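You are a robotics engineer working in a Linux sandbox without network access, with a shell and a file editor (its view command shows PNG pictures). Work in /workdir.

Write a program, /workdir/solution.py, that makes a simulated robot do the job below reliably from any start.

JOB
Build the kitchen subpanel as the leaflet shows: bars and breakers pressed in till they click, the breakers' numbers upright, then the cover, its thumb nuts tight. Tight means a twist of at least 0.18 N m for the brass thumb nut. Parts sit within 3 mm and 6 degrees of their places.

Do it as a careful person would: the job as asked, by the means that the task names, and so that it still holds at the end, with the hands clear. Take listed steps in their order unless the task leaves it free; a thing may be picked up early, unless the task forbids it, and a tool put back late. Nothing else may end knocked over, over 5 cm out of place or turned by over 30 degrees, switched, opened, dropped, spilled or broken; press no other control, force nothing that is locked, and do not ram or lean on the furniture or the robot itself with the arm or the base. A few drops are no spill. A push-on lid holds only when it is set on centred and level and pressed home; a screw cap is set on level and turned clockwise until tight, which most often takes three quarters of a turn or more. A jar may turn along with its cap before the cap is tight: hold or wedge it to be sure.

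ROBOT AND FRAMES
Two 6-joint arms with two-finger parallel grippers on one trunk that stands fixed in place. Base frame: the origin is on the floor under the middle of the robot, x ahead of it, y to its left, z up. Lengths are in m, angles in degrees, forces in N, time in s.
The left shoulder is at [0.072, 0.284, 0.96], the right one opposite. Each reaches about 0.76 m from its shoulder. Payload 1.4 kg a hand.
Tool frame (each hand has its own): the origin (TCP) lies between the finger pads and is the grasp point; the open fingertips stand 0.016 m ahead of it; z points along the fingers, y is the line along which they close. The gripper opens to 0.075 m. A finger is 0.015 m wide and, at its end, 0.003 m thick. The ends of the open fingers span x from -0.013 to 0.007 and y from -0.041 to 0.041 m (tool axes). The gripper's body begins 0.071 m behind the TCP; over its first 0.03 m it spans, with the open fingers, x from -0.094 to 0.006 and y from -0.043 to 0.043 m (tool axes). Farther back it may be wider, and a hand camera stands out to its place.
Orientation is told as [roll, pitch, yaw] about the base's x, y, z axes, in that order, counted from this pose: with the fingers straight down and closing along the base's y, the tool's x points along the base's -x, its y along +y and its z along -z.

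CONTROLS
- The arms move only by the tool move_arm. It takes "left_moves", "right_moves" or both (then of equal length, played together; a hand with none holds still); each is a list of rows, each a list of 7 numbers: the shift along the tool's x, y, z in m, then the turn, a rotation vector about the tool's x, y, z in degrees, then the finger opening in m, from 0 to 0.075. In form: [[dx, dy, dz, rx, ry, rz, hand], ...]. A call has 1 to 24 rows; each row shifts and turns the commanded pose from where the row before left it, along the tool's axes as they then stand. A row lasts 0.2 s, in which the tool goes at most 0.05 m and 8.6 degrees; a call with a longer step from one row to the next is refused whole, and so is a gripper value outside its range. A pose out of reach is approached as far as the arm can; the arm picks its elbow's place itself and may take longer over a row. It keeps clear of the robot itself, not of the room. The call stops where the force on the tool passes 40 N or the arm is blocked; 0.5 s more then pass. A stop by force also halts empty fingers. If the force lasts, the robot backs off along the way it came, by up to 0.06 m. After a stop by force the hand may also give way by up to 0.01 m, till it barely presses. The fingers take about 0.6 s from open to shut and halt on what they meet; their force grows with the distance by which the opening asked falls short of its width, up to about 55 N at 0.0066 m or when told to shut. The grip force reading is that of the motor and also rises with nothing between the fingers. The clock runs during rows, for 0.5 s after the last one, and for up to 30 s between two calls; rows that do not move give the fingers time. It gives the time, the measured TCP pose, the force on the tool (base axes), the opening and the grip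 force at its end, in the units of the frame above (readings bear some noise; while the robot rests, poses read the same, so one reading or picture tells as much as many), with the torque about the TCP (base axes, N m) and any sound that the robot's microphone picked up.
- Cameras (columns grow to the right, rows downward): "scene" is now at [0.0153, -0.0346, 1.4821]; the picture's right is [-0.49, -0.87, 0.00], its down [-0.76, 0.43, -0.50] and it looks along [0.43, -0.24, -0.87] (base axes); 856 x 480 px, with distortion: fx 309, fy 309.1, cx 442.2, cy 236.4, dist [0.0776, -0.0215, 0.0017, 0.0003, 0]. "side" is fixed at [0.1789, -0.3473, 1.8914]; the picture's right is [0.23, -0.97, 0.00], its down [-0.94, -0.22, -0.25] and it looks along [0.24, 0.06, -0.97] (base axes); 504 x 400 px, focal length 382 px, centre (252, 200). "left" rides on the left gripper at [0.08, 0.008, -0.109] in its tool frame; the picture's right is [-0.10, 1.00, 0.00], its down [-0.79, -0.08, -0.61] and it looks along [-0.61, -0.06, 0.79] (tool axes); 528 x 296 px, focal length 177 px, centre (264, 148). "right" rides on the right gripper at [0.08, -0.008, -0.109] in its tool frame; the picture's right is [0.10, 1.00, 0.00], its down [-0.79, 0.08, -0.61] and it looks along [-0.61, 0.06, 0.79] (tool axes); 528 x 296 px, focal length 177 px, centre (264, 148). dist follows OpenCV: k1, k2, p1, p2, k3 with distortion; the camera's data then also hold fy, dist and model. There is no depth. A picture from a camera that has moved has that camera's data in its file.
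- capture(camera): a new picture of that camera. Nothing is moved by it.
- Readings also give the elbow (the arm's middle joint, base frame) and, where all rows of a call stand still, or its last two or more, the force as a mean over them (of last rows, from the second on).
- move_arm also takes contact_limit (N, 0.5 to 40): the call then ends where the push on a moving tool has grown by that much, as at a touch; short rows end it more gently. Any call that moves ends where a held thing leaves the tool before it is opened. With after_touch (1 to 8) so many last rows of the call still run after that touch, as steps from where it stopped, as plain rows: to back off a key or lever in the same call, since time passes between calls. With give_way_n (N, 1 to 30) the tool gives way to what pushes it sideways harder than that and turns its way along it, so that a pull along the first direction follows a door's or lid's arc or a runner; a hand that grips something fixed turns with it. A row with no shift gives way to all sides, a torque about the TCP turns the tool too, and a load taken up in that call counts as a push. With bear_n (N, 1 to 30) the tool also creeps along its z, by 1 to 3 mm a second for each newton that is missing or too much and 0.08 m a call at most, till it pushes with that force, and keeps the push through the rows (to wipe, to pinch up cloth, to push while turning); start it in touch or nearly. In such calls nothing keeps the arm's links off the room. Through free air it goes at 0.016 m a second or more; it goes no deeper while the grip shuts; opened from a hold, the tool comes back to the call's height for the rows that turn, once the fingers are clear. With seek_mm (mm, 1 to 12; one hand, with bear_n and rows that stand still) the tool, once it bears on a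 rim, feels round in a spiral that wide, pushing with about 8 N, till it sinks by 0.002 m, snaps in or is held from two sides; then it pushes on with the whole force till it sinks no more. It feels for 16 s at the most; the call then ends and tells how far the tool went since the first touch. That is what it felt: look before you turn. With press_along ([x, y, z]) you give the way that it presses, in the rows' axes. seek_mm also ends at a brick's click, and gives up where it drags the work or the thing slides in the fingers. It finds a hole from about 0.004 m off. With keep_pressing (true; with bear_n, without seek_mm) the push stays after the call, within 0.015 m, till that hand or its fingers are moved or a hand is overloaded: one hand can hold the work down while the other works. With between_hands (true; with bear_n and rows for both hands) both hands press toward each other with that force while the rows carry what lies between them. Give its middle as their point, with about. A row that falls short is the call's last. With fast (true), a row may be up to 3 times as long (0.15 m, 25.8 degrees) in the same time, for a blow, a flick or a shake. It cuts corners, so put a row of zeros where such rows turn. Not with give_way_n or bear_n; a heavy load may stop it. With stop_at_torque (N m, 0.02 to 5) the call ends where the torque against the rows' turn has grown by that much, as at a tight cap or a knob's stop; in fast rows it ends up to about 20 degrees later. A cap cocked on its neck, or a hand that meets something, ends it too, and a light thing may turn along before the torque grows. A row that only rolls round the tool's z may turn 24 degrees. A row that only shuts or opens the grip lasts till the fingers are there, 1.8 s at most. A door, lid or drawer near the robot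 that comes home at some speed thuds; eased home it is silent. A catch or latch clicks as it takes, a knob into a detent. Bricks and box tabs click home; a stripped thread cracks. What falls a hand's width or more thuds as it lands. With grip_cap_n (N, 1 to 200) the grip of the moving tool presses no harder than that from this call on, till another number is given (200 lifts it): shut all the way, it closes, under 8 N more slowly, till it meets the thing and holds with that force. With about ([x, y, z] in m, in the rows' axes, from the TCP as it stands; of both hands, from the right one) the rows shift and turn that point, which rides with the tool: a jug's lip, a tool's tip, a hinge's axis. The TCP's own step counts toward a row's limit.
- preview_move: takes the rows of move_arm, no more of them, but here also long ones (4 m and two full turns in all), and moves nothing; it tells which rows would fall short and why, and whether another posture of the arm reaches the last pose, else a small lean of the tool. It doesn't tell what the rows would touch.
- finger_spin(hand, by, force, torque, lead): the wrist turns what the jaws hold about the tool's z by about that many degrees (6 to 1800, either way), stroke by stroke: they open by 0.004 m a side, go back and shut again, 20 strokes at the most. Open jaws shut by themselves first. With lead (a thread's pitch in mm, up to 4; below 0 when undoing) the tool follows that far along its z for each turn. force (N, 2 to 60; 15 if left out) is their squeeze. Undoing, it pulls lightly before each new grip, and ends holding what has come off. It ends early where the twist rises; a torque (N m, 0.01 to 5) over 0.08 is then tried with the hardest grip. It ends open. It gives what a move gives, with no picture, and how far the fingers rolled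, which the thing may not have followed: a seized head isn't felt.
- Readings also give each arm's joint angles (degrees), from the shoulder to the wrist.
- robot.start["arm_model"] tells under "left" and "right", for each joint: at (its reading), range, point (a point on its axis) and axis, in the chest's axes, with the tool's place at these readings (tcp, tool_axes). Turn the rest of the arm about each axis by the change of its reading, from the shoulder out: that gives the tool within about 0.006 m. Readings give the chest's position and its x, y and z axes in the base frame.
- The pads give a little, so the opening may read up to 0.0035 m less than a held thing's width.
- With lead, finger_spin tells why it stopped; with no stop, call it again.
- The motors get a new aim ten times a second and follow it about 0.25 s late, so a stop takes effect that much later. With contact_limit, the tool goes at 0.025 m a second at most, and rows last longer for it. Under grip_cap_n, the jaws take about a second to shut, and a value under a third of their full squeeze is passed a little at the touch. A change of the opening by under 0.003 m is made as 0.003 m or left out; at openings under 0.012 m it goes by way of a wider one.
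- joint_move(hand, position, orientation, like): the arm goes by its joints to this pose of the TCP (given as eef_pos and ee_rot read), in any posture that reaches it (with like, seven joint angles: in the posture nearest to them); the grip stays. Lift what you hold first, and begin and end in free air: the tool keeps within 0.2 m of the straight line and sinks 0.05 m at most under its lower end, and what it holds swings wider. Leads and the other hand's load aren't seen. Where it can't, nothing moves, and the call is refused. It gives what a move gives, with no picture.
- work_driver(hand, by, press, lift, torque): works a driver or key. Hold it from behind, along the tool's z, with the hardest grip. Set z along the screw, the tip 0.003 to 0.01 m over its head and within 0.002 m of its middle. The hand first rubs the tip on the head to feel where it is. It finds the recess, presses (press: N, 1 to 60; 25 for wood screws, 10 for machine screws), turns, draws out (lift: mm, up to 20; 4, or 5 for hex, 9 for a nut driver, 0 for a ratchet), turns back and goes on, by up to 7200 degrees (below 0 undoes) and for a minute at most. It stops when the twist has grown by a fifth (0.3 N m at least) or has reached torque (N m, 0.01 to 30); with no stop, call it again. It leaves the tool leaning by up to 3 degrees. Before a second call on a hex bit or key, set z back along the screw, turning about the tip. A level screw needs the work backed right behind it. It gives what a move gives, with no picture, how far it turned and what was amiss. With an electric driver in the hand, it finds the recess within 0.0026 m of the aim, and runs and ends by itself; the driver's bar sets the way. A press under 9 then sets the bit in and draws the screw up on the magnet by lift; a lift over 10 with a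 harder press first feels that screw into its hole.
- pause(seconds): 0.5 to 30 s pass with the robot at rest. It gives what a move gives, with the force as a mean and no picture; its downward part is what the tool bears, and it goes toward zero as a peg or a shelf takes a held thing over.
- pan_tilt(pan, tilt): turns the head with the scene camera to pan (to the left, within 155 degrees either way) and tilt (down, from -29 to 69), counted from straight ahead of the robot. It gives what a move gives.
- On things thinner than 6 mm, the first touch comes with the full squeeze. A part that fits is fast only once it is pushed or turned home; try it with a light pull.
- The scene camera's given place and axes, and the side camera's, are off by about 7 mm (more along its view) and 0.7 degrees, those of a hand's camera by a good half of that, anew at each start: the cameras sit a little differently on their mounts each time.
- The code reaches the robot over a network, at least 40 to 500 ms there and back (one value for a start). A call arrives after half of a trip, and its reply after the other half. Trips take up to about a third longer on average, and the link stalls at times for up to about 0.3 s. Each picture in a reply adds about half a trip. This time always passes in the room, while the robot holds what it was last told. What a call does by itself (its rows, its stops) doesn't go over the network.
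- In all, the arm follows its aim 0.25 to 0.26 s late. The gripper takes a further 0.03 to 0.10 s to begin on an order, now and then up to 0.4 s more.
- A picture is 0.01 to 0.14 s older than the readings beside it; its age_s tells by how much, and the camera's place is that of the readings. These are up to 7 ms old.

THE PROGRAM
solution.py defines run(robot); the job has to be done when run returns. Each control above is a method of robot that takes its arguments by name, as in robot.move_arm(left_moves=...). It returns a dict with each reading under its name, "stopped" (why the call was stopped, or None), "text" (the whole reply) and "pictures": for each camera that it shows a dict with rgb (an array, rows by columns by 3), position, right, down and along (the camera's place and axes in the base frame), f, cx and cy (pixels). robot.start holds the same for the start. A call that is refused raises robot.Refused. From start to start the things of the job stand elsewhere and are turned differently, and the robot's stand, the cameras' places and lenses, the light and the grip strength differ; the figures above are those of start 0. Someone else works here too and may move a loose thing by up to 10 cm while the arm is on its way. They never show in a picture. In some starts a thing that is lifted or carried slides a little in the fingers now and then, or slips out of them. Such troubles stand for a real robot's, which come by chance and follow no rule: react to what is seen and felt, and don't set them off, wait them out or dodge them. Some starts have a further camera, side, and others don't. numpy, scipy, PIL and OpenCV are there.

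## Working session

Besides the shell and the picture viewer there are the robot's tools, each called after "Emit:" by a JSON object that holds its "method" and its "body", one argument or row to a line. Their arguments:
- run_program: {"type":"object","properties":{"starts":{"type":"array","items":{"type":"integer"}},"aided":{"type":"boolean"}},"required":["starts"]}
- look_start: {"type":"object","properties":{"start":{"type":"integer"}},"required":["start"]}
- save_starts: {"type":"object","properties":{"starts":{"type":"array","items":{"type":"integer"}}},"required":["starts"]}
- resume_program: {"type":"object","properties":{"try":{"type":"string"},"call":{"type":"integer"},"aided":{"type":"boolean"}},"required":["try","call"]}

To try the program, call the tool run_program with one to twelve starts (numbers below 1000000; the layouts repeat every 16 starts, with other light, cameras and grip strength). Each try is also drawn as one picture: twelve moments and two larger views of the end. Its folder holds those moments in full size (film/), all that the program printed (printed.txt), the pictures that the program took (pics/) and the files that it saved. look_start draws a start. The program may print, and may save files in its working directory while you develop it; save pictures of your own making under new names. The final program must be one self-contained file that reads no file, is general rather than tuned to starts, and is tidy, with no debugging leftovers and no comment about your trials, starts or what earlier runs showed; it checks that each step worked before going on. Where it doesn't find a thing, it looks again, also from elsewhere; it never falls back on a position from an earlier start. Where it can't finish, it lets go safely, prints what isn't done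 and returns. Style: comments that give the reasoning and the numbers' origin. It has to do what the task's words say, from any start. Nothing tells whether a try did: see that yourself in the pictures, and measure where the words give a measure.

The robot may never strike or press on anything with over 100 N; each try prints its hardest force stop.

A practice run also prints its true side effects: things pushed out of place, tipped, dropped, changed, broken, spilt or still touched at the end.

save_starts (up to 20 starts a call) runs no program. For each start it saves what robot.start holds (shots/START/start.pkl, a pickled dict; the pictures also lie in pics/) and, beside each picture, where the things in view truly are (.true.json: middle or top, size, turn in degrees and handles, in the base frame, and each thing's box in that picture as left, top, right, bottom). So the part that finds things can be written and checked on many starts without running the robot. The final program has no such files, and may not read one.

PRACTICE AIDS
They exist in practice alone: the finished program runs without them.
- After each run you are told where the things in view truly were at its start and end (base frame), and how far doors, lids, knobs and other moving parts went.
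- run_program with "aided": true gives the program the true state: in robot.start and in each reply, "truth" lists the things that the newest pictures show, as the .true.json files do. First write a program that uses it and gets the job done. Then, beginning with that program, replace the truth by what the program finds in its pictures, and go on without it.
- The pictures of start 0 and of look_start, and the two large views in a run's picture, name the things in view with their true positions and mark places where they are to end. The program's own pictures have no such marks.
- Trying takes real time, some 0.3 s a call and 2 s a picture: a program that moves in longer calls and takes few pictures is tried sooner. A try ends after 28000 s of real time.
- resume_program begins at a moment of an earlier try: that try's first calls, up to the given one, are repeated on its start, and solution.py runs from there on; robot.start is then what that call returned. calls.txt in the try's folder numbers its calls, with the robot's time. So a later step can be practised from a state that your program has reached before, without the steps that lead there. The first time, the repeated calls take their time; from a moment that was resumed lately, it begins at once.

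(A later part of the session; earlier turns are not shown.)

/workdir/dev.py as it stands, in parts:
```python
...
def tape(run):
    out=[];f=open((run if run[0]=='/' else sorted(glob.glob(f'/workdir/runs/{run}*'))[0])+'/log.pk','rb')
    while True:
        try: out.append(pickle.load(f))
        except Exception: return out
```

```bash
cd /workdir && cat src/arm.py src/room.py src/cell.py
```

```text
from parts import *

# Friction holds each joint about this far behind its command; joint 1 also has slack between motor and link.
FRICTION = rad([0.2, 0.45, 0.35, 0.2, 0.26, 0.3])
SLACK = rad([0.15, 0, 0, 0, 0, 0])


class Arm:
    """One arm: turns its readings into true poses, and true poses into rows of move_arm."""

    def __init__(self, robot, hand):
        self.robot, self.hand, self.mount = robot, hand, mount(hand)
        # Unknown and learnt from pictures: six joint offsets and the shift of the arm's base.
        self.bias, self.doubt = np.zeros(9), np.diag(np.r_[rad([2.0] * 6), [0.015] * 3] ** 2)
        self.fix, self.lag, self.play = np.eye(4), np.zeros(6), np.zeros(6)
        self.read = inverse(hand, tool_pose(robot.start, hand))[0]
        self.take(robot.start)
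        self.opening = min(self.width, 0.075)

    def take(self, reply):
        read = inverse(self.hand, tool_pose(reply, self.hand))[0]
        self.play = np.clip(self.play + read - self.read, -SLACK, SLACK)
        self.read, self.reply, self.width = read, reply, reply[self.hand + "_gripper_width"]
        self.force = np.array(reply.get(self.hand + "_mean force", reply[self.hand + "_ft_force"]))

    def joints(self):
        return self.read - self.play + self.bias[:6]

    def place(self, joints):
        return self.fix @ pose(self.bias[6:]) @ forward(self.hand, joints)

    def tool(self):
        return self.place(self.joints())

    def solve(self, T):
        return inverse(self.hand, inv(self.fix @ pose(self.bias[6:])) @ T)

    def picture(self):
        cam = Camera(self.robot.capture(camera=self.hand)["pictures"][self.hand])
        cam.T = self.tool() @ self.mount
        hide_gripper(cam, self.mount, self.width)
        return cam

    def learn(self, eye, spread):
        """Kalman update of the bias from a camera pose that a picture of the box gave."""
        def expected(bias):
            return pose(bias[6:]) @ forward(self.hand, self.read - self.play + bias[:6]) @ self.mount

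        def gap(A, B):
            return np.r_[(inv(A) @ B)[:3, 3], logm(A[:3, :3].T @ B[:3, :3])]

        T = expected(self.bias)
        J = np.array([gap(T, expected(self.bias + 1e-5 * e)) / 1e-5 for e in np.eye(9)]).T
        # What constant offsets don't explain: about 1 mm and 0.2 degrees.
        S = J @ self.doubt @ J.T + spread + np.diag(np.r_[[0.001] * 3, rad([0.2] * 3)] ** 2)
        K = self.doubt @ J.T @ np.linalg.inv(S)
        self.bias, self.doubt = self.bias + K @ gap(T, eye), self.doubt - K @ S @ K.T

    def believe(self, eye):
        """Takes a camera pose seen in a picture as the truth for the moves close by."""
        self.fix = eye @ inv(self.tool() @ self.mount) @ self.fix

    def rows(self, joints, shift, turn):
        """How many rows of this shift (m) and turn (degrees) each step between the joint angles takes."""
        T = forward(self.hand, joints)
        D = inv(T[:-1]) @ T[1:]
        return np.maximum(np.linalg.norm(D[:, :3, 3], axis=1) / shift, np.linalg.norm(logm(D[:, :3, :3]), axis=1) / rad(turn))

    def follow(self, joints, speed=0.2, rest=0, **options):
        """Runs through true joint angles at this speed (m/s) at most. Returns why it stopped, or None."""
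        way = np.array([self.joints()] + list(joints))
        fine = np.concatenate([way[:1]] + [np.linspace(a, b, 25)[1:] for a, b in zip(way, way[1:])])
        rows = np.r_[0, np.cumsum(self.rows(fine, 0.2 * speed, 7.5) + 1e-9)]
        marks = np.linspace(0, rows[-1], int(rows[-1]) + 2)
        way = np.stack([np.interp(marks, rows, column) for column in fine.T], 1)
        # Each moving joint is led by its friction and slack; one that is to stay has its command centred.
        lead, aims = np.zeros(6), [self.read + self.lag]
        for k in range(1, len(way)):
            step = way[min(k + 1, len(way) - 1)] - way[k - 1]
            lead = np.where(np.abs(step) > rad(0.06), np.sign(step), lead)
            aims.append(way[k] - self.bias[:6] + lead * FRICTION + np.where(lead == 0, self.play, lead * SLACK))
        # The lead may make a row longer than move_arm takes (0.05 m, 8.6 degrees): such rows are split.
        pieces = self.rows(np.array(aims), 0.048, 8.3).astype(int) + 1
        T = forward(self.hand, np.concatenate([aims[:1]] + [np.linspace(a, b, n + 1)[1:] for a, b, n in zip(aims, aims[1:], pieces)]))
        moves = [[*D[:3, 3], *np.degrees(logm(D[:3, :3])), self.opening] for D in inv(T[:-1]) @ T[1:]]
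        stopped = self.send(moves + [[0] * 6 + [self.opening]] * rest, **options)
        self.lag = np.zeros(6) if stopped else np.clip(aims[-1] - self.read, -1.3 * FRICTION, 1.3 * FRICTION)
        return stopped

    def send(self, moves, **options):
        for k in range(0, len(moves), 24):
            self.take(self.robot.move_arm(**{self.hand + "_moves": np.array(moves[k:k + 24], float).tolist()}, **options))
            if self.reply["stopped"]:
                return self.reply["stopped"]
        return None

    def line(self, *poses, speed=0.1, **options):
        """Moves the tool along straight lines through true poses."""
        steps, start = [], self.tool()
        for T in poses:
            shift, turn = T[:3, 3] - start[:3, 3], logm(start[:3, :3].T @ T[:3, :3])
            n = int(max(np.linalg.norm(shift) / 0.01, np.linalg.norm(turn) / rad(4))) + 1
            steps += [pose(start[:3, 3] + shift * k / n, start[:3, :3] @ expm(turn * k / n)) for k in range(1, n + 1)]
            start = T
        return self.follow(self.solve(np.array(steps))[0], speed, **options)

    def grip(self, opening, **options):
        self.opening = float(np.clip(opening, 0, 0.075))
        return self.send([[0] * 6 + [self.opening]], **options)
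from arm import *

BENCH = 0.73
# What stands round the box on the bench, as keep-out volumes in the box's frame: the shelf with its leaflets and posts,
# the bottle, the tap, the cartons.
FURNISHINGS = [block("bench", (200, 450), 950, (88, 450)), block("bench", (200, 250), (-265, -220), (0, 90)),
               block("bench", (200, 250), (355, 400), (0, 90)), block("bench", (-80, -40), (-520, -480), (0, 74)),
               block("bench", (-100, 20), (-700, -580), (0, 20)), block("bench", (-70, 160), (-670, -610), (0, 175)),
               block("bench", (-170, 85), (465, 530), (0, 28))]
BENCH_FRONT = -0.245
TRUNK = [block("bench", (-200, 130), 190, (0, 1600))]
BOX_SOLID = frame("wall", 100, 150, (0, RIM), 3) + [block("wall", 80, 135, (0, 27.5))] + [
    b for x, y in STUDS for b in (block("wall", (x - 15, x + 15), (y - 15, y + 15), (RIM - 2, RIM)), disc("tin", x, y, 3, (RIM, 78)))]


def hand_balls(opening):
    """Balls (x, y, z, radius) that fill the gripper, in the tool frame."""
    balls = []
    for z in np.array([14.6, 8, 1, -7, -16, -27, -40, -55]) / 1000:
        x0, x1, thick = (np.interp(-z, -FINGER[:, 0], FINGER[:, k]) for k in (1, 2, 3))
        r = thick / 2
        for x in np.linspace(x0 + r, x1 - r, int((x1 - x0 - thick) / max(0.008, 1.7 * r)) + 2):
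            balls += [(x, side * (opening / 2 + r), z, r) for side in (-1, 1)]
    balls += [(x, y, -0.086, 0.016) for x in (-0.079, -0.056, -0.032, -0.009) for y in (-0.028, 0, 0.028)]
    balls += [(x, y, z, 0.004) for x in (-0.091, 0.003) for y in (-0.041, 0.041) for z in (-0.074, -0.098)]
    # The gripper's motor, the wrist, and the camera on its stick.
    balls += [(-CRANK, 0, -0.125, 0.037), (-CRANK, 0, -HAND, 0.04), (0.08, 0, -0.112, 0.022), (0.048, 0, -0.12, 0.015),
              (0.015, 0, -0.12, 0.015)]
    return np.array(balls)


def skin(shape):
    """Points (as balls) over a held thing's bounding box."""
    ticks = [np.linspace(a, b, int((b - a) / 0.025) + 2) for a, b in zip(shape.low, shape.high)]
    P = np.stack(np.meshgrid(*ticks), -1).reshape(-1, 3)
    return np.c_[P, np.zeros(len(P))]


def clearance(P, radii, solids, most=0.03):
    """Per row of P (rows, balls, 3): the least gap between its balls and the solids, given as (blocks, pose)."""
    flat, r = P.reshape(-1, 3).astype(np.float32), np.tile(radii.astype(np.float32), len(P))
    gap = np.full(len(flat), most, np.float32)
    x, y, z = (np.ascontiguousarray(flat[:, k]) for k in range(3))
    sole, wide = z - r - most, radii.max() + most
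    for blocks, T in solids:
        lo, hi = np.array([b[0] for b in blocks]), np.array([b[1] for b in blocks])
        mid, half = apply(T, (lo.min(0) + hi.max(0)) / 2), np.abs(T[:3, :3]) @ (hi.max(0) - lo.min(0)) / 2
        near = np.nonzero((sole < mid[2] + half[2]) & (np.abs(y - np.float32(mid[1])) < half[1] + wide))[0]
        near = near[np.abs(x[near] - mid[0]) < half[0] + r[near] + most]
        if len(near):
            Q = apply(inv(T), flat[near]).T.astype(np.float32)
            least = gap[near] + r[near]
            for a, b in zip(lo.astype(np.float32), hi.astype(np.float32)):
                d = np.maximum(a[:, None] - Q, Q - b[:, None])
                least = np.minimum(least, np.sqrt((np.maximum(d, 0) ** 2).sum(0)) + np.minimum(d.max(0), 0))
            gap[near] = least - r[near]
    return gap.reshape(P.shape[:2]).min(1)


def link_balls(arm, joints):
    """Centres of balls of 0.04 m round the forearm and the wrist's first link."""
    frames = chain(arm.hand, joints)
    elbow, knuckle, wrist = (frames[k][..., :3, 3] + arm.bias[6:] for k in (2, 3, 4))
    return np.stack([elbow, (elbow + knuckle) / 2, (elbow + 3 * knuckle) / 4, knuckle, (knuckle + wrist) / 2], -2)


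def strain(joints, spare):
    """A cost for postures near a joint's end or at full stretch; infinite where the arm can't work."""
    margin = np.minimum(joints - LOW, HIGH - joints).min(-1)
    cost = np.maximum(1 - margin / rad(15), 0) ** 2 + 2 * np.maximum(1 - spare / 0.03, 0) ** 2
    return np.where((margin > rad(4)) & (spare > 0.005) & (np.abs(joints[..., 0]) < rad(80)), cost, np.inf)


def route(arm, goal, solids, balls):
    """Joint waypoints to the goal that keep the balls (tool frame) and the links clear, or None."""
    start, best = arm.joints(), (np.inf, None)

    def lifted(q, by):
        # Leaning the upper arm back lifts the hand from any posture; the wrist keeps the tool's slant while it can.
        back = q + by * np.array([0, -1, 0.3, 0, 0, 0])
        back[3] = min(q[3] + 0.7 * by, max(q[3], HIGH[3] - rad(5)))
        return np.clip(back, np.minimum(LOW + rad(4), q), np.maximum(HIGH - rad(4), q))

    def gaps(way):
        P = apply(arm.place(way), balls[:, :3])
        return P, np.minimum(clearance(P, balls[:, 3], solids), clearance(link_balls(arm, way), np.full(5, 0.04), solids))

    lifts = (0, 0.06, 0.14, 0.26, 0.42, 0.65)
    for a, b in sorted(((a, b) for a in lifts for b in lifts), key=sum):
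        if 2 * (a + b) >= best[0]:
            break
        marks = [start] + [lifted(q, by) for q, by in ((start, a), (goal, b)) if by] + [goal]
        way = np.concatenate([np.linspace(p, q, int(np.abs(q - p).max() / 0.03) + 2) for p, q in zip(marks, marks[1:])])
        P, gap = gaps(way)
        # 25 mm of room are wanted, since the arm trails its command; the ends may be as tight as they are.
        gone = np.r_[0, np.cumsum(np.linalg.norm(np.diff(P, axis=0), axis=2).max(1))]
        short = (np.minimum(np.minimum(gap[0] + 0.2 * gone, gap[-1] + 0.2 * (gone[-1] - gone)), 0.025) - gap).max()
        if gap.min() > min(gap[0], gap[-1], 0.008) - 0.001 and 2 * (a + b) + 200 * short < best[0]:
            best = 2 * (a + b) + 200 * short, marks[1:]
    return best[1]
from room import *


class Thing:
    def __init__(self, name, T=None):
        self.name, self.shape, self.T, self.home = name, SHAPES[name], T, False
        self.blocks = [b for b in zip(self.shape.lo, self.shape.hi) if b[1][2] - b[0][2] > 0.001]


def planar(T, shift, turn, tip=0.0):
    """Prior spread (columns of a twist in T's axes) of a thing that rests on a level face."""
    R = T[:3, :3].T
    return np.block([[R * (shift, shift, tip * 0.03), np.zeros((3, 3))], [np.zeros((3, 3)), R * (tip, tip, turn)]])


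def diagonal(*roots):
    return scipy.linalg.block_diag(*roots)


def loose(shift, turn):
    return np.diag([shift] * 3 + [rad(turn)] * 3)


class Cell:
    """The robot, what is known of the bench, and the moves and looks that all steps are made of."""

    def __init__(self, robot):
        self.robot, self.box, self.things = robot, None, []
        self.arms = [Arm(robot, "left"), Arm(robot, "right")]
        self.held, self.grasp = None, None  # the thing in a hand, and the tool's pose in that thing's frame

    def solids(self, *without):
        top = [block("bench", (1000 * BENCH_FRONT, 250), 950, (-50, 0))]
        return [(top, self.box), (BOX_SOLID, self.box), (TRUNK, np.eye(4))] + [([b], self.box) for b in FURNISHINGS] + [
            (t.blocks, t.T) for t in self.things if t.T is not None and t is not self.held and t not in without]

    def balls(self, arm):
        balls = hand_balls(arm.width)
        if self.held:
            load = skin(self.held.shape)
            balls = np.r_[balls, np.c_[apply(inv(self.grasp), load[:, :3]), load[:, 3]]]
        return balls

    def park(self, arm):
        goal = rad([65 if arm.hand == "left" else -65, -10, 10, -8, 0, 0])
        if np.abs(arm.joints() - goal).max() > rad(10):
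            if self.box is None:
                arm.follow([np.r_[arm.joints()[0], goal[1:]], goal])
            else:
                self.travel(arm, goal)

    def travel(self, arm, goal):
        """Goes to these joint angles, with the other arm out of the way."""
        if abs(goal[0] - rad(65 if arm.hand == "left" else -65)) > 1e-9:
            self.park(self.arms[1 - self.arms.index(arm)])
        arm.fix = np.eye(4)
        way = route(arm, goal, self.solids(), self.balls(arm))
        if way is None:
            raise RuntimeError("no route")
        if arm.follow(way):
            raise RuntimeError("stopped: " + arm.reply["stopped"])

    def settle(self, arm, T, within=0.001, tries=5):
        """Small moves till the tool is at T; each ends with a random error of about 1 mm, so several may be needed."""
        for _ in range(tries):
            now = arm.tool()
            if max(np.linalg.norm(now[:3, 3] - T[:3, 3]), 0.06 * np.linalg.norm(logm(now[:3, :3].T @ T[:3, :3]))) < within:
                return True
            arm.line(T)
        return False

    def viewpoint(self, arm, target, eye, roll=None, room=0.029):
        """Joint angles that bring the camera near the eye point, with the target above the fingers in its picture."""
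        rng = np.random.default_rng(0)
        eyes = eye + rng.normal(size=(6000, 3)) * rng.uniform(0, 0.12, (6000, 1))
        sight = target - eyes
        sight /= np.linalg.norm(sight, axis=1, keepdims=True)
        right = np.cross(rng.normal(size=sight.shape), sight)
        right /= np.linalg.norm(right, axis=1, keepdims=True)
        T = pose(eyes, np.stack([right, np.cross(sight, right), sight], -1) @ rot(0, rad(-21))) @ inv(arm.mount)
        joints, spare = arm.solve(T)
        cost = np.linalg.norm(eyes - eye, axis=1) + 0.03 * strain(joints, spare) + 0.01 * np.abs(joints[:, 4])
        cost += 0.01 * np.abs(joints[:, 5]) if roll is None else 0.05 * np.abs(joints[:, 5] - roll)
        order = np.argsort(cost)[:min(300, np.isfinite(cost).sum())]
        balls = self.balls(arm)
        clear = order[clearance(apply(T[order], balls[:, :3]), balls[:, 3], self.solids() + self.unseen()) > room]
        return joints[clear[0]] if len(clear) else None

    def unseen(self):
        """Till all things are found, the whole bench counts as covered to the height of the tallest."""
        known = self.things and all(t.T is not None for t in self.things)
        return [] if known else [([block("bench", 250, 950, (0, 105))], self.box)]

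    def scene(self, cam=None, arm=None):
        """All placed things as (shape, pose), the box first, and the Things that go with them."""
        if self.held:
            self.held.T = cam.T @ inv(arm.mount) @ inv(self.grasp)
        placed = [t for t in self.things if t.T is not None]
        return [(BOX, self.box)] + [(t.shape, t.T) for t in placed], [None] + placed

    def locate(self, arm, cam, shift=0.003, turn=0.5):
        """Corrects the camera's pose by the box and what is fixed in it, if enough of that shows."""
        shapes, things = self.scene(cam, arm)
        guess = cam.T
        fit = Fit(cam, shapes, [k for k, t in enumerate(things) if t is None or t.home], [], loose(shift, turn), BENCH)
        if fit.count < 150 or fit.weight.sum() < 0.35 * fit.count:
            cam.T = guess
            return None
        arm.learn(cam.T, fit.spread)
        arm.believe(cam.T)
        return fit

    def calibrate(self, arm):
        """Four views of the box from different postures give the camera's mount and the joints' offsets."""
        side, views = 1 if arm.hand == "left" else -1, []
        for dx, dy, height, roll in ((-0.15, 0.1, 0.32, 0), (-0.05, 0.15, 0.27, 70), (-0.2, 0, 0.24, -60), (0, 0.05, 0.29, 0)):
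            joints = self.viewpoint(arm, apply(self.box, (0, 0, 0.03)), apply(self.box, (dx, side * dy, height)), side * rad(roll))
            if joints is not None:
                self.travel(arm, joints)
                views.append((arm.picture(), arm.read, arm.play))
        arm.mount = true_mount(arm.hand, [v[0] for v in views], arm.width)
        for k, (cam, arm.read, arm.play) in enumerate(views):
            arm.fix = np.eye(4)
            cam.T = arm.tool() @ arm.mount
            hide_gripper(cam, arm.mount, arm.width)
            self.locate(arm, cam, *((0.015, 2.5) if k == 0 else (0.007, 1.2)))
        return [v[0] for v in views]

    def refit(self, arm, cam, thing, shift=0.004, turn=4, tip=0.0):
        """Refines the pose of a resting thing in a picture. Returns the share of its edges that were found."""
        shapes, things = self.scene(cam, arm)
        k = things.index(thing)
        fit = Fit(cam, shapes, [k], [k], diagonal(np.zeros((6, 0)), planar(thing.T, shift, rad(turn), rad(tip))), BENCH)
        thing.T = fit.things[k][1]
        return fit

    def refit_held(self, arm, cam):
        """Refines the held thing's pose. Between flat pads it can slide two ways and turn about the closing axis."""
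        shapes, things = self.scene(cam, arm)
        k, R, p = things.index(self.held), self.grasp[:3, :3], apply(self.grasp, (0, 0, 0.008))
        shift, turn = R * (0.002, 0.0005, 0.002), R * rad([1, 4, 1])
        root = np.block([[shift, np.cross(p, turn.T).T], [np.zeros((3, 3)), turn]])
        fit = Fit(cam, shapes, [k], [k], diagonal(np.zeros((6, 0)), root), BENCH)
        self.grasp = inv(fit.things[k][1]) @ cam.T @ inv(arm.mount)
        return fit
```

```bash
cd /workdir && cat src/lab.py src/tap.py dev.py solution.py mont.py zoom.py; ls runs; ls runs/011_start0; cat runs/011_start0/printed.txt
```

```text
"""Development helpers for experiments."""
from cell import *
from tap import Tap
np.set_printoptions(precision=1,suppress=True,linewidth=170)
def boot(robot,arms=(0,1)):
    cv2.setNumThreads(1)
    robot=Tap(robot);C=Cell(robot)
    for a in C.arms: C.park(a)
    robot.pan_tilt(pan=-5,tilt=52);r=robot.capture(camera='scene');c=Camera(r['pictures']['scene']);C.truth=r['truth']
    T0=c.T.copy();best=None
    im=c.image;m=(im[...,0]>1.5*im[...,1])&(im[...,1]>1.35*im[...,2])&(im[...,0]>70)
    P=c.on_plane(np.argwhere(m)[:,::-1],.75);cy=[t for t in C.truth if 'cover' in t['name']][0]['centre'][1];P=P[(np.abs(P[:,0]-.56)<.14)&(np.abs(P[:,1]-cy+.3)<.2)]
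    for dx,dy in((0,0),(-.015,0),(0,.025),(0,-.025)):
        c.T=T0.copy();f=Fit(c,[(BOX,pose((np.median(P[:,0])+dx,np.median(P[:,1])+dy,.73)))],[0],[0],np.diag([1e-6]*6+[.012,.012,.002,1e-3,1e-3,.06]),.73)
        if best is None or f.share[0]>best.share[0]: best=f
    B=best.things[0][1];C.box=pose((*B[:2,3],.73),rot(2,logm(B[:3,:3])[2]));robot.note(call='box',T=C.box)
    for k in arms: C.calibrate(C.arms[k])
    return C
def six(T): return np.r_[T[:3,3]*1e3,np.degrees(logm(T[:3,:3]))]
def tool(bite,approach,closing,depth=.008):
    z=np.array(approach,float);z/=np.linalg.norm(z);y=np.array(closing,float);R=np.c_[np.cross(y,z),y,z]
    return pose(np.array(bite)-R@(-.002,0,depth),R)
def up(T,h): return pose((0,0,h))@T
def back(T,d): return T@pose((0,0,-d))
def show(C,cam,fit,name):
    import dev
    cv2.imwrite(name+'.png',dev.draw(cam,getattr(fit,'edges',None),2,(60,0,468,230),dev.good(fit) if fit is not None and fit.count else None))
def say(a,tag,ref):
    r=a.reply;h=a.hand
    extra={k:v for k,v in r.items() if not any(w in k for w in('left','right','chest','head','text','pictures','truth')) and v is not None and k!='t'}
    print(tag,six(inv(ref)@a.tool()@ref_in(a)) ,'F',a.force,'w %.1f g %.0f'%(a.width*1e3,r[h+'_gripper_force']),extra or '')
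def ref_in(a): return getattr(a,'ref',np.eye(4))
def pick(C,a,t,G,width,shift=.008,turn=6):
    a.grip(min(.075,width+.016))
    C.travel(a,a.solve(back(t.T@G,.05))[0]);c=a.picture();C.locate(a,c);f=C.refit(a,c,t,shift,turn);show(C,c,f,'p%d'%C.robot.n)
    a.line(back(t.T@G,.02));C.settle(a,back(t.T@G,.02),.0015);c=a.picture();C.locate(a,c);f2=C.refit(a,c,t,.002,2);show(C,c,f2,'p%d'%C.robot.n)
    a.line(t.T@G,speed=.05);C.settle(a,t.T@G,.0012)
    e=six(inv(t.T@G)@a.tool());a.grip(0);C.held,C.grasp=t,inv(t.T)@a.tool()
    a.line(up(a.tool(),.03));c=a.picture();g=C.grasp;f=C.refit_held(a,c);show(C,c,f,'p%d'%C.robot.n)
    print('pick',t.name,'refit',f2.x[6:9]*1e3,'err',e,'w %.1f'%(a.width*1e3),'held',six(inv(G)@C.grasp),'%.2f'%f.share.max())
def hover(C,a,S,h,n=3,within=.0008):
    for i in range(n):
        C.settle(a,up(S,h)@C.grasp,within);c=a.picture();f=C.refit_held(a,c);f2=C.locate(a,c);show(C,c,f2,'p%d'%C.robot.n)
        e=six(inv(up(S,h))@a.tool()@inv(C.grasp));print('hover',e,'held %.2f'%f.share.max(),None if f2 is None else (f2.x[:3]*1e3,f2.count))
        if np.abs(e[:2]).max()<within*1e3: break
    a.ref=inv(C.grasp)
"""Development only: records calls and pictures."""
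import pickle,zlib,time
import numpy as np
class Tap:
    def __init__(s,r):
        s.r=r;s.start=r.start;s.Refused=r.Refused;s.last=r.start;s.f=open('log.pk','wb');s.tag='';s.n=0;s.t0=time.time()
    def note(s,**kw):
        pickle.dump(dict(kw,n=s.n),s.f);s.f.flush()
    def __getattr__(s,name):
        def call(**kw):
            r=getattr(s.r,name)(**kw);s.n+=1
            if name=='capture':
                s.note(call=name,cam=kw['camera'],tag=s.tag,pic=r['pictures'][kw['camera']],truth=r.get('truth'),last=s.slim)
            else:
                s.slim={k:v for k,v in r.items() if k not in('pictures','truth')};s.last=r
                s.note(call=name,tag=s.tag,kw=kw,r=s.slim)
            return r
        return call
import sys,pickle,time
sys.path.insert(0,'/workdir/src')
from parts import *
from mont import mont
np.set_printoptions(precision=4,suppress=True,linewidth=170)
def load(run): return pickle.load(open(f'/workdir/runs/{run}/log.pkl','rb'))
def camof(e,grow=7):
    c=Camera(e['pic']);h=e['cam']
    if h in('left','right'):
        hide_gripper(c,mount(h),e['last'][h+'_gripper_width']);c.hidden=cv2.dilate(c.hidden,np.ones((grow,grow)))
    return c
def draw(c,e,s=2,crop=None,miss=None,g=.65,label=''):
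    l,t,r,b=crop or (0,0,c.w,c.h)
    im=cv2.resize(c.rgb[t:b,l:r,::-1],None,fx=s,fy=s,interpolation=cv2.INTER_CUBIC);im=(255*(im/255.)**g).astype('uint8')
    for i,u in enumerate(e.uv if e is not None else []):
        col=(0,255,0) if miss is None or miss[i] else (255,0,255)
        cv2.circle(im,tuple(((u-(l,t)+.5)*s*8-4).round().astype(int)),6,col,-1,cv2.LINE_AA,3)
    cv2.putText(im,label,(5,im.shape[0]-8),0,.6,(0,255,255),2)
    return im
def good(f): return (np.abs(f.miss)<1)&(f.weight>.15)
def refine(make,G,views,fixed=(),rounds=4,step=.003,prior=2.,reach=2.5,others=None):
    """views: list of [cam,T] ; make(G)->blocks ; adjusts params and camera poses"""
    keys=[k for k in G if k not in fixed];G=dict(G)
    for it in range(rounds):
        B=make(G);S=Shape(B,step);d=[]
        for k in keys:
            B2=make({**G,k:G[k]+.01});d.append((np.array([b[0] for b in B2])-S.lo,np.array([b[1] for b in B2])-S.hi))
        H=np.eye(len(keys))/prior**2;g=np.zeros(len(keys));sh=[]
        for c,T in views:
            f=Fit(c,[(S,T)],[0],[],np.diag([.002]*3+[.01]*3),T[2,3]-.2 if others else .73,wide=False)
            if f.count<30: continue
            e=Edges(c,[(S,T)],[0],T[2,3]-.2 if others else .73);J=e.slopes([0]);off,cl=e.peaks(reach if it<rounds-2 else 1.5)
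            u=(e.P-S.lo[e.owner])/(S.hi-S.lo)[e.owner]
            Jp=np.stack([((a[e.owner]*(1-u)+b[e.owner]*u)*J[:,6:9]).sum(1)/.01 for a,b in d],1)
            w=cl/(1+(off/(1.5 if it<rounds-2 else .7))**2);Jc=J[:,:6]
            M=np.linalg.inv(Jc.T@(Jc*w[:,None])+np.eye(6)*1e2);X=Jp.T@(Jc*w[:,None])
            H+=Jp.T@(Jp*w[:,None])-X@M@X.T;g+=Jp.T@(w*off)-X@M@(Jc.T@(w*off));sh.append(f.share[0])
        dx=np.linalg.solve(H,g)
        for k,v in zip(keys,dx): G[k]=round(G[k]+float(v),2)
    print(np.mean(sh),G);print({k:round(float(s),2) for k,s in zip(keys,np.sqrt(np.diag(np.linalg.inv(H)))) if s>.15})
    return G
import glob
def runof(start,k=-1): return sorted(glob.glob(f'/workdir/runs/*_start{start}'))[k]
def tape(run):
    out=[];f=open((run if run[0]=='/' else sorted(glob.glob(f'/workdir/runs/{run}*'))[0])+'/log.pk','rb')
    while True:
        try: out.append(pickle.load(f))
        except Exception: return out
import sys,os
os.environ['OPENBLAS_NUM_THREADS']='1'
sys.path[:0]=['/workdir/src','/workdir']
from lab import *
def run(robot):
    C=boot(robot,(1,));a=C.arms[1]
    for t in C.truth:
        if 'breaker' in t['name'] and t['tilt']==0: C.things.append(Thing(t['name'].replace('wide ',''),pose((*t['centre'][:2],.73),rot(2,rad(t['yaw']+90)))))
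    near=lambda x,y:min(C.things,key=lambda t:np.hypot(t.T[0,3]-x,t.T[1,3]-y))
    slot=lambda k:C.box@pose((0,(4.5-k)*.0254,.014))
    L=rad(20);G=tool((.006,0,.0595),(np.sin(L),0,-np.cos(L)),(0,1,0))
    t=near(.447,-.464);pick(C,a,t,G,.0246);S=slot(6)
    C.travel(a,a.solve(up(S,.08)@C.grasp)[0]);hover(C,a,S,.07,1);hover(C,a,S,.02)
    for h in list(range(14,-1,-2))+list(range(-3,-40,-3)):
        st=a.send([[*(a.tool()[:3,:3].T@(0,0,-.006 if h==14 else -.002 if h>=0 else -.003)),0,0,0,0]]+[[0]*7]*2);say(a,h,S)
        if st or 'click' in a.reply['text']: print(a.reply['text'][-200:]);break
    c=a.picture();C.refit_held(a,c);show(C,c,C.locate(a,c),'in');say(a,'seen',S);print(six(inv(S)@t.T))
    a.grip(.034);t.home=False;C.held=None;say(a,'open',S);a.line(back(a.tool(),.05))
    c=a.picture();C.locate(a,c);f=C.refit(a,c,t,.002,2,1);show(C,c,f,'after');print(six(inv(S)@t.T))
import sys,pickle,cv2,numpy as np
# mont.py run out scale cols prefix...
def mont(ims,cols):
    h=max(i.shape[0] for i in ims);w=max(i.shape[1] for i in ims)
    W=np.zeros((h*((len(ims)+cols-1)//cols),w*cols,3),np.uint8)
    for k,i in enumerate(ims): W[k//cols*h:k//cols*h+i.shape[0],k%cols*w:k%cols*w+i.shape[1]]=i
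    return W
if __name__=='__main__':
    L=pickle.load(open(sys.argv[1]+'/log.pkl','rb'));s=float(sys.argv[3]);ims=[]
    for k,e in enumerate(L):
        if any(e['tag'].startswith(p) or p==str(k) for p in sys.argv[5:]):
            im=cv2.resize(e['pic']['rgb'][...,::-1],None,fx=s,fy=s,interpolation=cv2.INTER_CUBIC)
            cv2.putText(im,'%d %s'%(k,e['tag']),(5,im.shape[0]-8),0,.6,(0,255,255),2);ims.append(im)
    cv2.imwrite(sys.argv[2],mont(ims,int(sys.argv[4])))
import sys,pickle,cv2,numpy as np
from mont import mont
def zoom(rgb,l,t,r,b,s,g=.55,grid=20):
    im=cv2.resize(rgb[t:b,l:r,::-1],None,fx=s,fy=s,interpolation=cv2.INTER_CUBIC)
    im=(255*(im/255.)**g).astype('uint8')
    if grid:
      for x in range((l+grid-1)//grid*grid,r,grid):
        X=int((x-l+.5)*s);cv2.line(im,(X,0),(X,8),(0,255,255));cv2.putText(im,str(x),(X-12,20),0,.4,(0,255,255))
      for y in range((t+grid-1)//grid*grid,b,grid):
        Y=int((y-t+.5)*s);cv2.line(im,(0,Y),(8,Y),(0,255,255));cv2.putText(im,str(y),(10,Y+4),0,.4,(0,255,255))
    return im
if __name__=='__main__':
    L=pickle.load(open(sys.argv[1]+'/log.pkl','rb'));s=float(sys.argv[2]);ims=[]
    for a in sys.argv[4:]:
        k,l,t,r,b=map(int,a.split(','));ims.append(zoom(L[k]['pic']['rgb'],l,t,r,b,s))
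    cv2.imwrite('v/a.png',mont(ims,int(sys.argv[3])))
002_start15
003_start15
004_start0
005_start0
005_start15
006_start15
007_start15
008_start0
009_start8
009_start9
010_start0
010_start1
010_start10
010_start11
010_start12
010_start2
010_start3
010_start4
010_start5
010_start6
010_start7
010_start9
011_start0
after.png
calls.txt
film
film.png
in.png
log.pk
p15.png
p18.png
p25.png
p31.png
p34.png
pics
printed.txt
solution.py
pick blue breaker refit [-4.4142 -2.564   0.    ] err [-0.9214 -0.2891  0.0429 -0.0367  0.0227 -0.0737] w 23.8 held [-2.088  -0.2565 -0.4208  1.2153  0.6029  0.1613] 0.67
hover [-0.063  -0.0255 -1.3317  0.6453  0.5821 -0.0676] held 0.57 (array([-0.4539, -1.1272,  0.4951]), 1797)
hover [-0.1046 -0.3969 -0.1604 -0.2248 -0.2366 -0.1993] held 0.54 None
14 [ 1.4963  0.2266 15.7262 -0.1289 -0.8367 -0.1712] F [1.97 0.36 0.13] w 23.8 g 55 
12 [ 1.302   0.2319 13.4255 -0.1288 -0.8367 -0.1712] F [ 1.58 -0.06  0.89] w 23.8 g 55 
10 [ 1.5196  0.3374 12.2402 -0.1281 -0.9366 -0.1721] F [ 0.29 -0.33  0.82] w 23.8 g 55 
8 [ 1.0095  0.2711  9.9388 -0.1286 -0.9367 -0.157 ] F [-0.02 -0.07  0.84] w 23.8 g 55 
6 [ 1.3834  0.3281  7.6396 -0.1297 -0.9369 -0.1275] F [-0.49 -0.14  0.35] w 23.8 g 55 
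4 [ 0.5362 -0.157   5.2351 -0.2219 -0.9362 -0.2062] F [ 0.52 -0.21  0.25] w 23.8 g 55 
2 [ 0.7243  0.0497  3.7212 -0.2213 -0.8362 -0.2052] F [-0.93 -0.84 -0.02] w 23.8 g 55 
0 [ 1.1072  0.0491  1.7363 -0.2226 -0.9364 -0.1715] F [ 0.01 -0.3   0.8 ] w 23.8 g 55 
-3 [ 1.5266 -0.0039 -1.1339 -0.2231 -1.1365 -0.1569] F [-0.6  -0.49  1.45] w 23.8 g 55 
-6 [ 1.5268 -0.0037 -1.2339 -0.2231 -1.1365 -0.1569] F [ 0.15 -0.19  3.1 ] w 23.8 g 55 
-9 [ 1.5271 -0.0035 -1.3339 -0.2231 -1.1365 -0.1569] F [0.88 0.06 4.6 ] w 23.8 g 54 
-12 [ 1.5271 -0.0035 -1.3339 -0.2231 -1.1365 -0.1569] F [0.89 0.32 5.61] w 23.8 g 54 
-15 [ 1.4661 -0.014  -1.5344 -0.2218 -1.1363 -0.1932] F [ 0.54 -0.26  6.58] w 23.8 g 55 
-18 [ 1.9775 -0.0582 -1.9032 -0.2224 -1.3364 -0.177 ] F [2.87 0.1  7.55] w 23.8 g 55 
-21 [ 2.0128 -0.0417 -2.0034 -0.2212 -1.3361 -0.2101] F [ 0.1  -0.75  8.79] w 23.8 g 55 
-24 [ 2.1086 -0.0854 -2.0878 -0.2218 -1.4362 -0.1928] F [ 2.25 -0.12  9.5 ] w 23.8 g 55 
-27 [ 2.1281 -0.0406 -2.1879 -0.221  -1.4361 -0.2111] F [ 2.02 -0.23 10.9 ] w 23.8 g 55 
-30 [ 2.2353 -0.0741 -2.2711 -0.2245 -1.5368 -0.1035] F [ 1.82 -0.19 12.53] w 23.8 g 55 
-33 [ 2.4896 -0.0442 -2.623  -0.223  -1.8367 -0.1151] F [-0.08 -0.51 12.62] w 23.8 g 55 
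-36 [ 2.4652 -0.0448 -2.7228 -0.2237 -1.8368 -0.0919] F [-0.25 -0.31 13.85] w 23.8 g 55 
-39 [ 2.4654 -0.0446 -2.8228 -0.2237 -1.8368 -0.0919] F [-0.69 -0.52 15.12] w 23.8 g 55 
seen [ 2.4654 -0.0446 -2.8228 -0.2237 -1.8368 -0.0919] F [-0.69 -0.52 15.12] w 23.8 g 55 
[ 1.0379 -0.1241 -2.1021 -0.3368 -0.7266 -0.2345]
open [  0.2143  -0.2985 -34.9438  -0.3192  -1.1369  -0.0968] F [-1.07 -0.01  6.78] w 33.9 g 0 
[ 2.7994 -0.6154 -1.954  -0.1107 -0.4542 -0.4342]
```

View /workdir/start0/pics/000_scene.png

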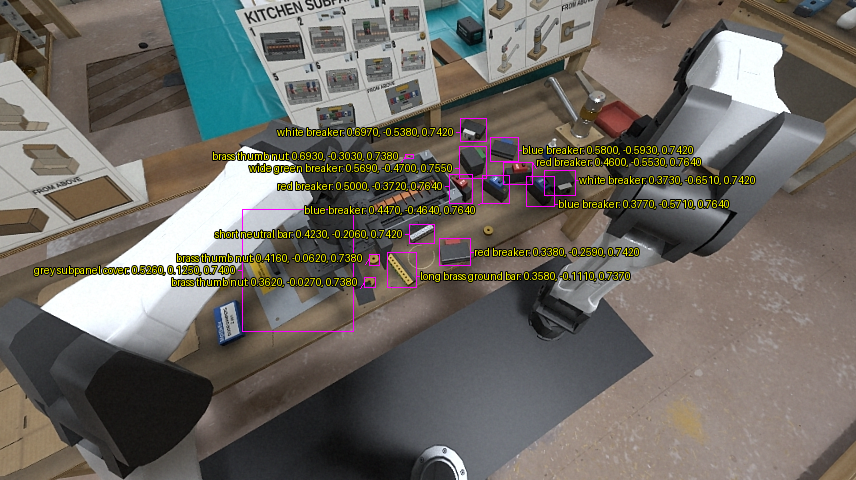

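```bash
cd /workdir && ls -la v | head -50; cat runs/011_start0/calls.txt | tail -30; python -c "
import dev
L=dev.tape('011_start0')
for e in L[-12:]:
    if 'r' in e: print(e['n'],e['call'],e['r']['text'][:1500]); print('---')
" | tail -60
```

```text
total 15016
drwxr-xr-x 2 agent agent    4096 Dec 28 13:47 .
drwxr-xr-x 9 agent agent    4096 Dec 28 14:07 ..
-rw-r--r-- 1 agent agent 1395851 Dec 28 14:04 a.png
-rw-r--r-- 1 agent agent 1177544 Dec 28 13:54 b.png
-rw-r--r-- 1 agent agent 1289051 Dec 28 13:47 blue.png
-rw-r--r-- 1 agent agent 1098307 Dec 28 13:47 red.png
-rw-r--r-- 1 agent agent 2590143 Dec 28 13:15 side0.png
-rw-r--r-- 1 agent agent 2531958 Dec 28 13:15 side1.png
-rw-r--r-- 1 agent agent 2711465 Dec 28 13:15 side2.png
-rw-r--r-- 1 agent agent 2557764 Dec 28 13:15 side3.png
30 48.0 s move_arm
31 48.2 s capture
32 49.8 s move_arm
33 50.7 s move_arm
34 50.9 s capture
35 52.5 s move_arm
36 53.8 s move_arm
37 55.1 s move_arm
38 56.5 s move_arm
39 57.8 s move_arm
40 59.1 s move_arm
41 60.4 s move_arm
42 61.8 s move_arm
43 63.1 s move_arm
44 64.4 s move_arm
45 65.7 s move_arm
46 67.0 s move_arm
47 68.4 s move_arm
48 69.7 s move_arm
49 71.0 s move_arm
50 72.3 s move_arm
51 73.7 s move_arm
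52 75.0 s move_arm
53 76.3 s move_arm
54 77.6 s move_arm
55 79.0 s move_arm
56 79.2 s capture
57 80.8 s move_arm
58 82.1 s move_arm
59 82.3 s capture
right_eef_pos: [0.5552, -0.2385, 0.8053]
right_ee_rot: [-2.0, -18.7, 0.0]
right_ft_force: [-1.6, -0.7, 14.9]
right_mean force: [-0.69, -0.52, 15.12]
right_torque: [0.15, 0.05, 0.09]
right_gripper_width: 0.0238
right_gripper_force: 54.9
right_joint angles: [7.9, 51.1, 0.0, 70.8, 39.8, 94.5, 7.6]
right_elbow: [0.283, -0.2689, 1.1261]
right joints allow a turn about the tool's z of: [110.0, -130.0]
chest position: [-0.0003, 0.0002, 0.96]
chest axes: [[1.0, 0.0, 0.0004], [0.0, 1.0, -0.0001], [-0.0004, 0.0001, 1.0]]
head pan, tilt: [-5.0, 51.9]
---
57 move_arm t: 80.8
left_eef_pos: [0.1455, 0.4888, 1.037]
left_ee_rot: [0.5, -8.5, 64.9]
left_ft_force: [0.8, 0.0, -0.3]
left_mean force: [0.23, -0.03, 0.03]
left_torque: [-0.01, 0.02, -0.02]
left_gripper_width: 0.0749
left_gripper_force: 0.0
left_joint angles: [-65.2, -10.8, 0.0, 100.4, 81.9, 90.5, -0.3]
left_elbow: [0.0479, 0.273, 1.2189]
right_eef_pos: [0.5537, -0.2389, 0.7733]
right_ee_rot: [-2.1, -18.0, 0.0]
right_ft_force: [0.2, 0.7, 1.0]
right_mean force: [-1.07, -0.01, 6.78]
right_torque: [-0.04, 0.1, 0.02]
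right_gripper_width: 0.0339
right_gripper_force: 0.1
right_joint angles: [7.9, 54.3, 0.0, 72.4, 35.7, 94.5, 7.6]
right_elbow: [0.292, -0.2683, 1.1139]
right joints allow a turn about the tool's z of: [110.0, -130.0]
chest position: [0.0001, 0.0001, 0.96]
chest axes: [[1.0, 0.0, 0.0], [0.0, 1.0, 0.0], [0.0, 0.0, 1.0]]
head pan, tilt: [-5.0, 51.9]
---
58 move_arm t: 82.1
left_eef_pos: [0.1455, 0.4888, 1.037]
left_ee_rot: [0.5, -8.5, 64.9]
left_ft_force: [0.5, -0.3, 0.3]
left_torque: [0.02, 0.02, -0.01]
left_gripper_width: 0.0749
left_gripper_force: 0.0
left_joint angles: [-65.2, -10.8, 0.0, 100.4, 81.9, 90.5, -0.3]
left_elbow: [0.0479, 0.273, 1.2189]
right_eef_pos: [0.5365, -0.2373, 0.8126]
right_ee_rot: [-2.0, -18.1, 0.1]
right_ft_force: [3.9, -0.1, -1.4]
right_torque: [0.01, -0.04, 0.05]
right_gripper_width: 0.0339
right_gripper_force: 0.2
right_joint angles: [8.4, 46.7, 0.0, 77.0, 38.7, 94.6, 7.9]
right_elbow: [0.2699, -0.269, 1.1409]
right joints allow a turn about the tool's z of: [110.0, -130.0]
chest position: [0.0001, 0.0001, 0.96]
chest axes: [[1.0, 0.0, 0.0], [0.0, 1.0, 0.0], [0.0, 0.0, 1.0]]
head pan, tilt: [-5.0, 51.9]
---
```

View /workdir/runs/011_start0/after.png

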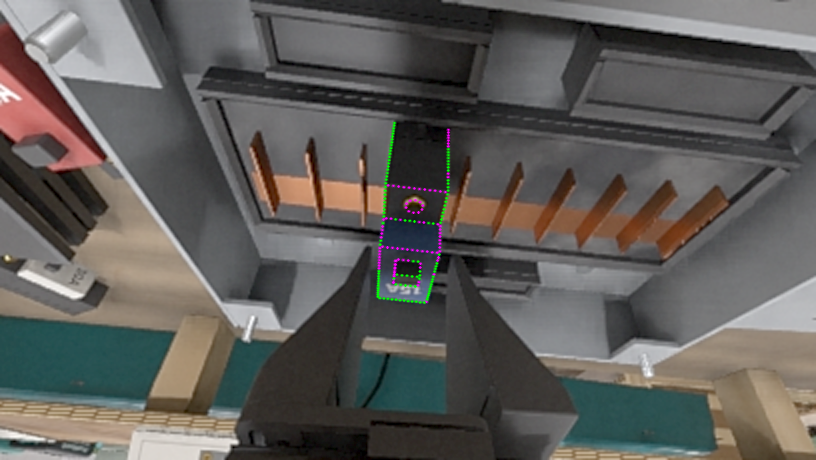

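```bash
cd /workdir && cat > solution.py <<'EOF'
import numpy as np
def run(robot):
    def say(tag,r):
        known=('left','right','chest','head','t:')
        print(tag,r['t'],r['right_eef_pos'],r['right_ee_rot'],r.get('right_mean force',r['right_ft_force']),r['right_gripper_width'],[l for l in r['text'].split('\n') if not l.startswith(known)],[k for k in r if not k.startswith(known)])
    say('start',robot.start)
    L=np.radians(19)
    d=np.array([np.sin(L),0,np.cos(L)])
    for i in range(14):
        r=robot.move_arm(right_moves=[[*(d*.005),0,0,0,0]]+[[0]*7]*2);say(i,r)
        if r['stopped']: break
EOF
```

```text
(no output)
```

Emit:
{"method": "resume_program", "body": {
  "try": "011_start0",
  "call": 55
}}

```text
start 0: the program ran to its end; ended at 95 s after 12 calls; force stops 0; side effects: blue breaker is still touched; picture: runs/012_start0/film.png
truly, at the start (base frame, m): grey subpanel cover middle [0.526, 0.125, 0.74], turned 6.0 degrees; red breaker middle [0.5, -0.372, 0.764], turned 105.0 degrees; blue breaker middle [0.447, -0.464, 0.764], turned -73.0 degrees; white breaker middle [0.373, -0.651, 0.742], turned -12.0 degrees; wide green breaker middle [0.569, -0.47, 0.755], turned 85.0 degrees; red breaker middle [0.338, -0.259, 0.742], turned 161.0 degrees; red breaker middle [0.46, -0.553, 0.764], turned -22.0 degrees; blue breaker middle [0.377, -0.571, 0.764], turned -86.0 degrees; white breaker middle [0.697, -0.538, 0.742], turned -59.0 degrees; blue breaker middle [0.58, -0.593, 0.742], turned 129.0 degrees; short neutral bar middle [0.549, -0.029, 0.737], turned 3.0 degrees; short neutral bar middle [0.423, -0.206, 0.742], turned -86.0 degrees; long brass ground bar middle [0.358, -0.111, 0.737], turned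 -171.0 degrees; brass thumb nut middle [0.416, -0.062, 0.738], turned -89.0 degrees; brass thumb nut middle [0.362, -0.027, 0.738], turned 17.0 degrees; brass thumb nut middle [0.693, -0.303, 0.738], turned -153.0 degrees
truly, at the end (base frame, m): grey subpanel cover middle [0.526, 0.125, 0.74], turned 6.0 degrees; red breaker middle [0.5, -0.372, 0.764], turned 105.0 degrees; blue breaker middle [0.55, -0.238, 0.779], turned -90.0 degrees; white breaker middle [0.373, -0.651, 0.742], turned -12.0 degrees; wide green breaker middle [0.569, -0.47, 0.755], turned 85.0 degrees; red breaker middle [0.338, -0.259, 0.742], turned 161.0 degrees; red breaker middle [0.46, -0.553, 0.764], turned -22.0 degrees; blue breaker middle [0.377, -0.571, 0.764], turned -86.0 degrees; white breaker middle [0.697, -0.538, 0.742], turned -59.0 degrees; blue breaker middle [0.58, -0.593, 0.742], turned 129.0 degrees; short neutral bar middle [0.549, -0.029, 0.737], turned 3.0 degrees; short neutral bar middle [0.423, -0.206, 0.742], turned -86.0 degrees; long brass ground bar middle [0.358, -0.111, 0.737], turned -171.0 degrees; brass thumb nut middle [0.416, -0.062, 0.738], turned -89.0 degrees; brass thumb nut middle [0.362, -0.027, 0.738], turned 17.0 degrees; brass thumb nut middle [0.693, -0.303, 0.738], turned -153.0 degrees
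start 79.0 [0.5555, -0.2384, 0.8055] [-2.0, -18.7, 0.0] [-0.64, -0.42, 15.1] 0.0238 [] ['stopped', 'text', 't', 'pictures', 'arm_model']
0 80.3 [0.5555, -0.2388, 0.8053] [-2.0, -19.0, -0.1] [-1.17, -0.22, 15.67] 0.0238 [] ['stopped', 'text', 't', 'pictures']
1 81.6 [0.5556, -0.2393, 0.805] [-2.0, -19.1, -0.1] [-2.73, -0.75, 18.19] 0.0238 [] ['stopped', 'text', 't', 'pictures']
2 83.0 [0.5556, -0.2391, 0.8048] [-2.0, -19.1, -0.1] [-3.73, -0.84, 19.68] 0.0238 [] ['stopped', 'text', 't', 'pictures']
3 84.3 [0.5557, -0.2392, 0.8046] [-2.0, -19.1, -0.1] [-4.74, -0.58, 21.73] 0.0238 [] ['stopped', 'text', 't', 'pictures']
4 85.6 [0.5557, -0.2391, 0.8042] [-2.0, -19.1, -0.1] [-6.51, -0.79, 22.91] 0.0238 [] ['stopped', 'text', 't', 'pictures']
5 86.9 [0.5556, -0.239, 0.804] [-2.0, -19.2, -0.1] [-6.5, -0.57, 24.52] 0.0238 [] ['stopped', 'text', 't', 'pictures']
6 88.3 [0.5558, -0.2392, 0.8038] [-2.0, -19.2, -0.1] [-10.41, -1.48, 25.47] 0.0238 [] ['stopped', 'text', 't', 'pictures']
7 89.6 [0.5559, -0.2391, 0.8037] [-2.0, -19.3, 0.0] [-12.69, -1.67, 27.39] 0.0238 [] ['stopped', 'text', 't', 'pictures']
8 90.9 [0.5558, -0.2396, 0.8029] [-2.0, -19.2, 0.0] [-13.5, -1.86, 29.32] 0.0238 [] ['stopped', 'text', 't', 'pictures']
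9 92.2 [0.5551, -0.2394, 0.8001] [-2.0, -18.9, 0.0] [-12.67, -1.96, 29.96] 0.0238 [] ['stopped', 'text', 't', 'pictures']
10 93.6 [0.5547, -0.2393, 0.7988] [-2.1, -18.8, 0.1] [-13.98, -1.86, 31.99] 0.0238 [] ['stopped', 'text', 't', 'pictures']
11 95.0 [0.5553, -0.2399, 0.8064] [-2.1, -19.0, 0.1] [-16.53, -2.03, 34.04] 0.0238 ['stops so far: 1', 'stopped in row 3 (right hand): the arm was blocked; the commanded pose is now the measured one'] ['stopped', 'text', 't', 'stops so far', 'stopped in row 3 (right hand)', 'pictures']
```

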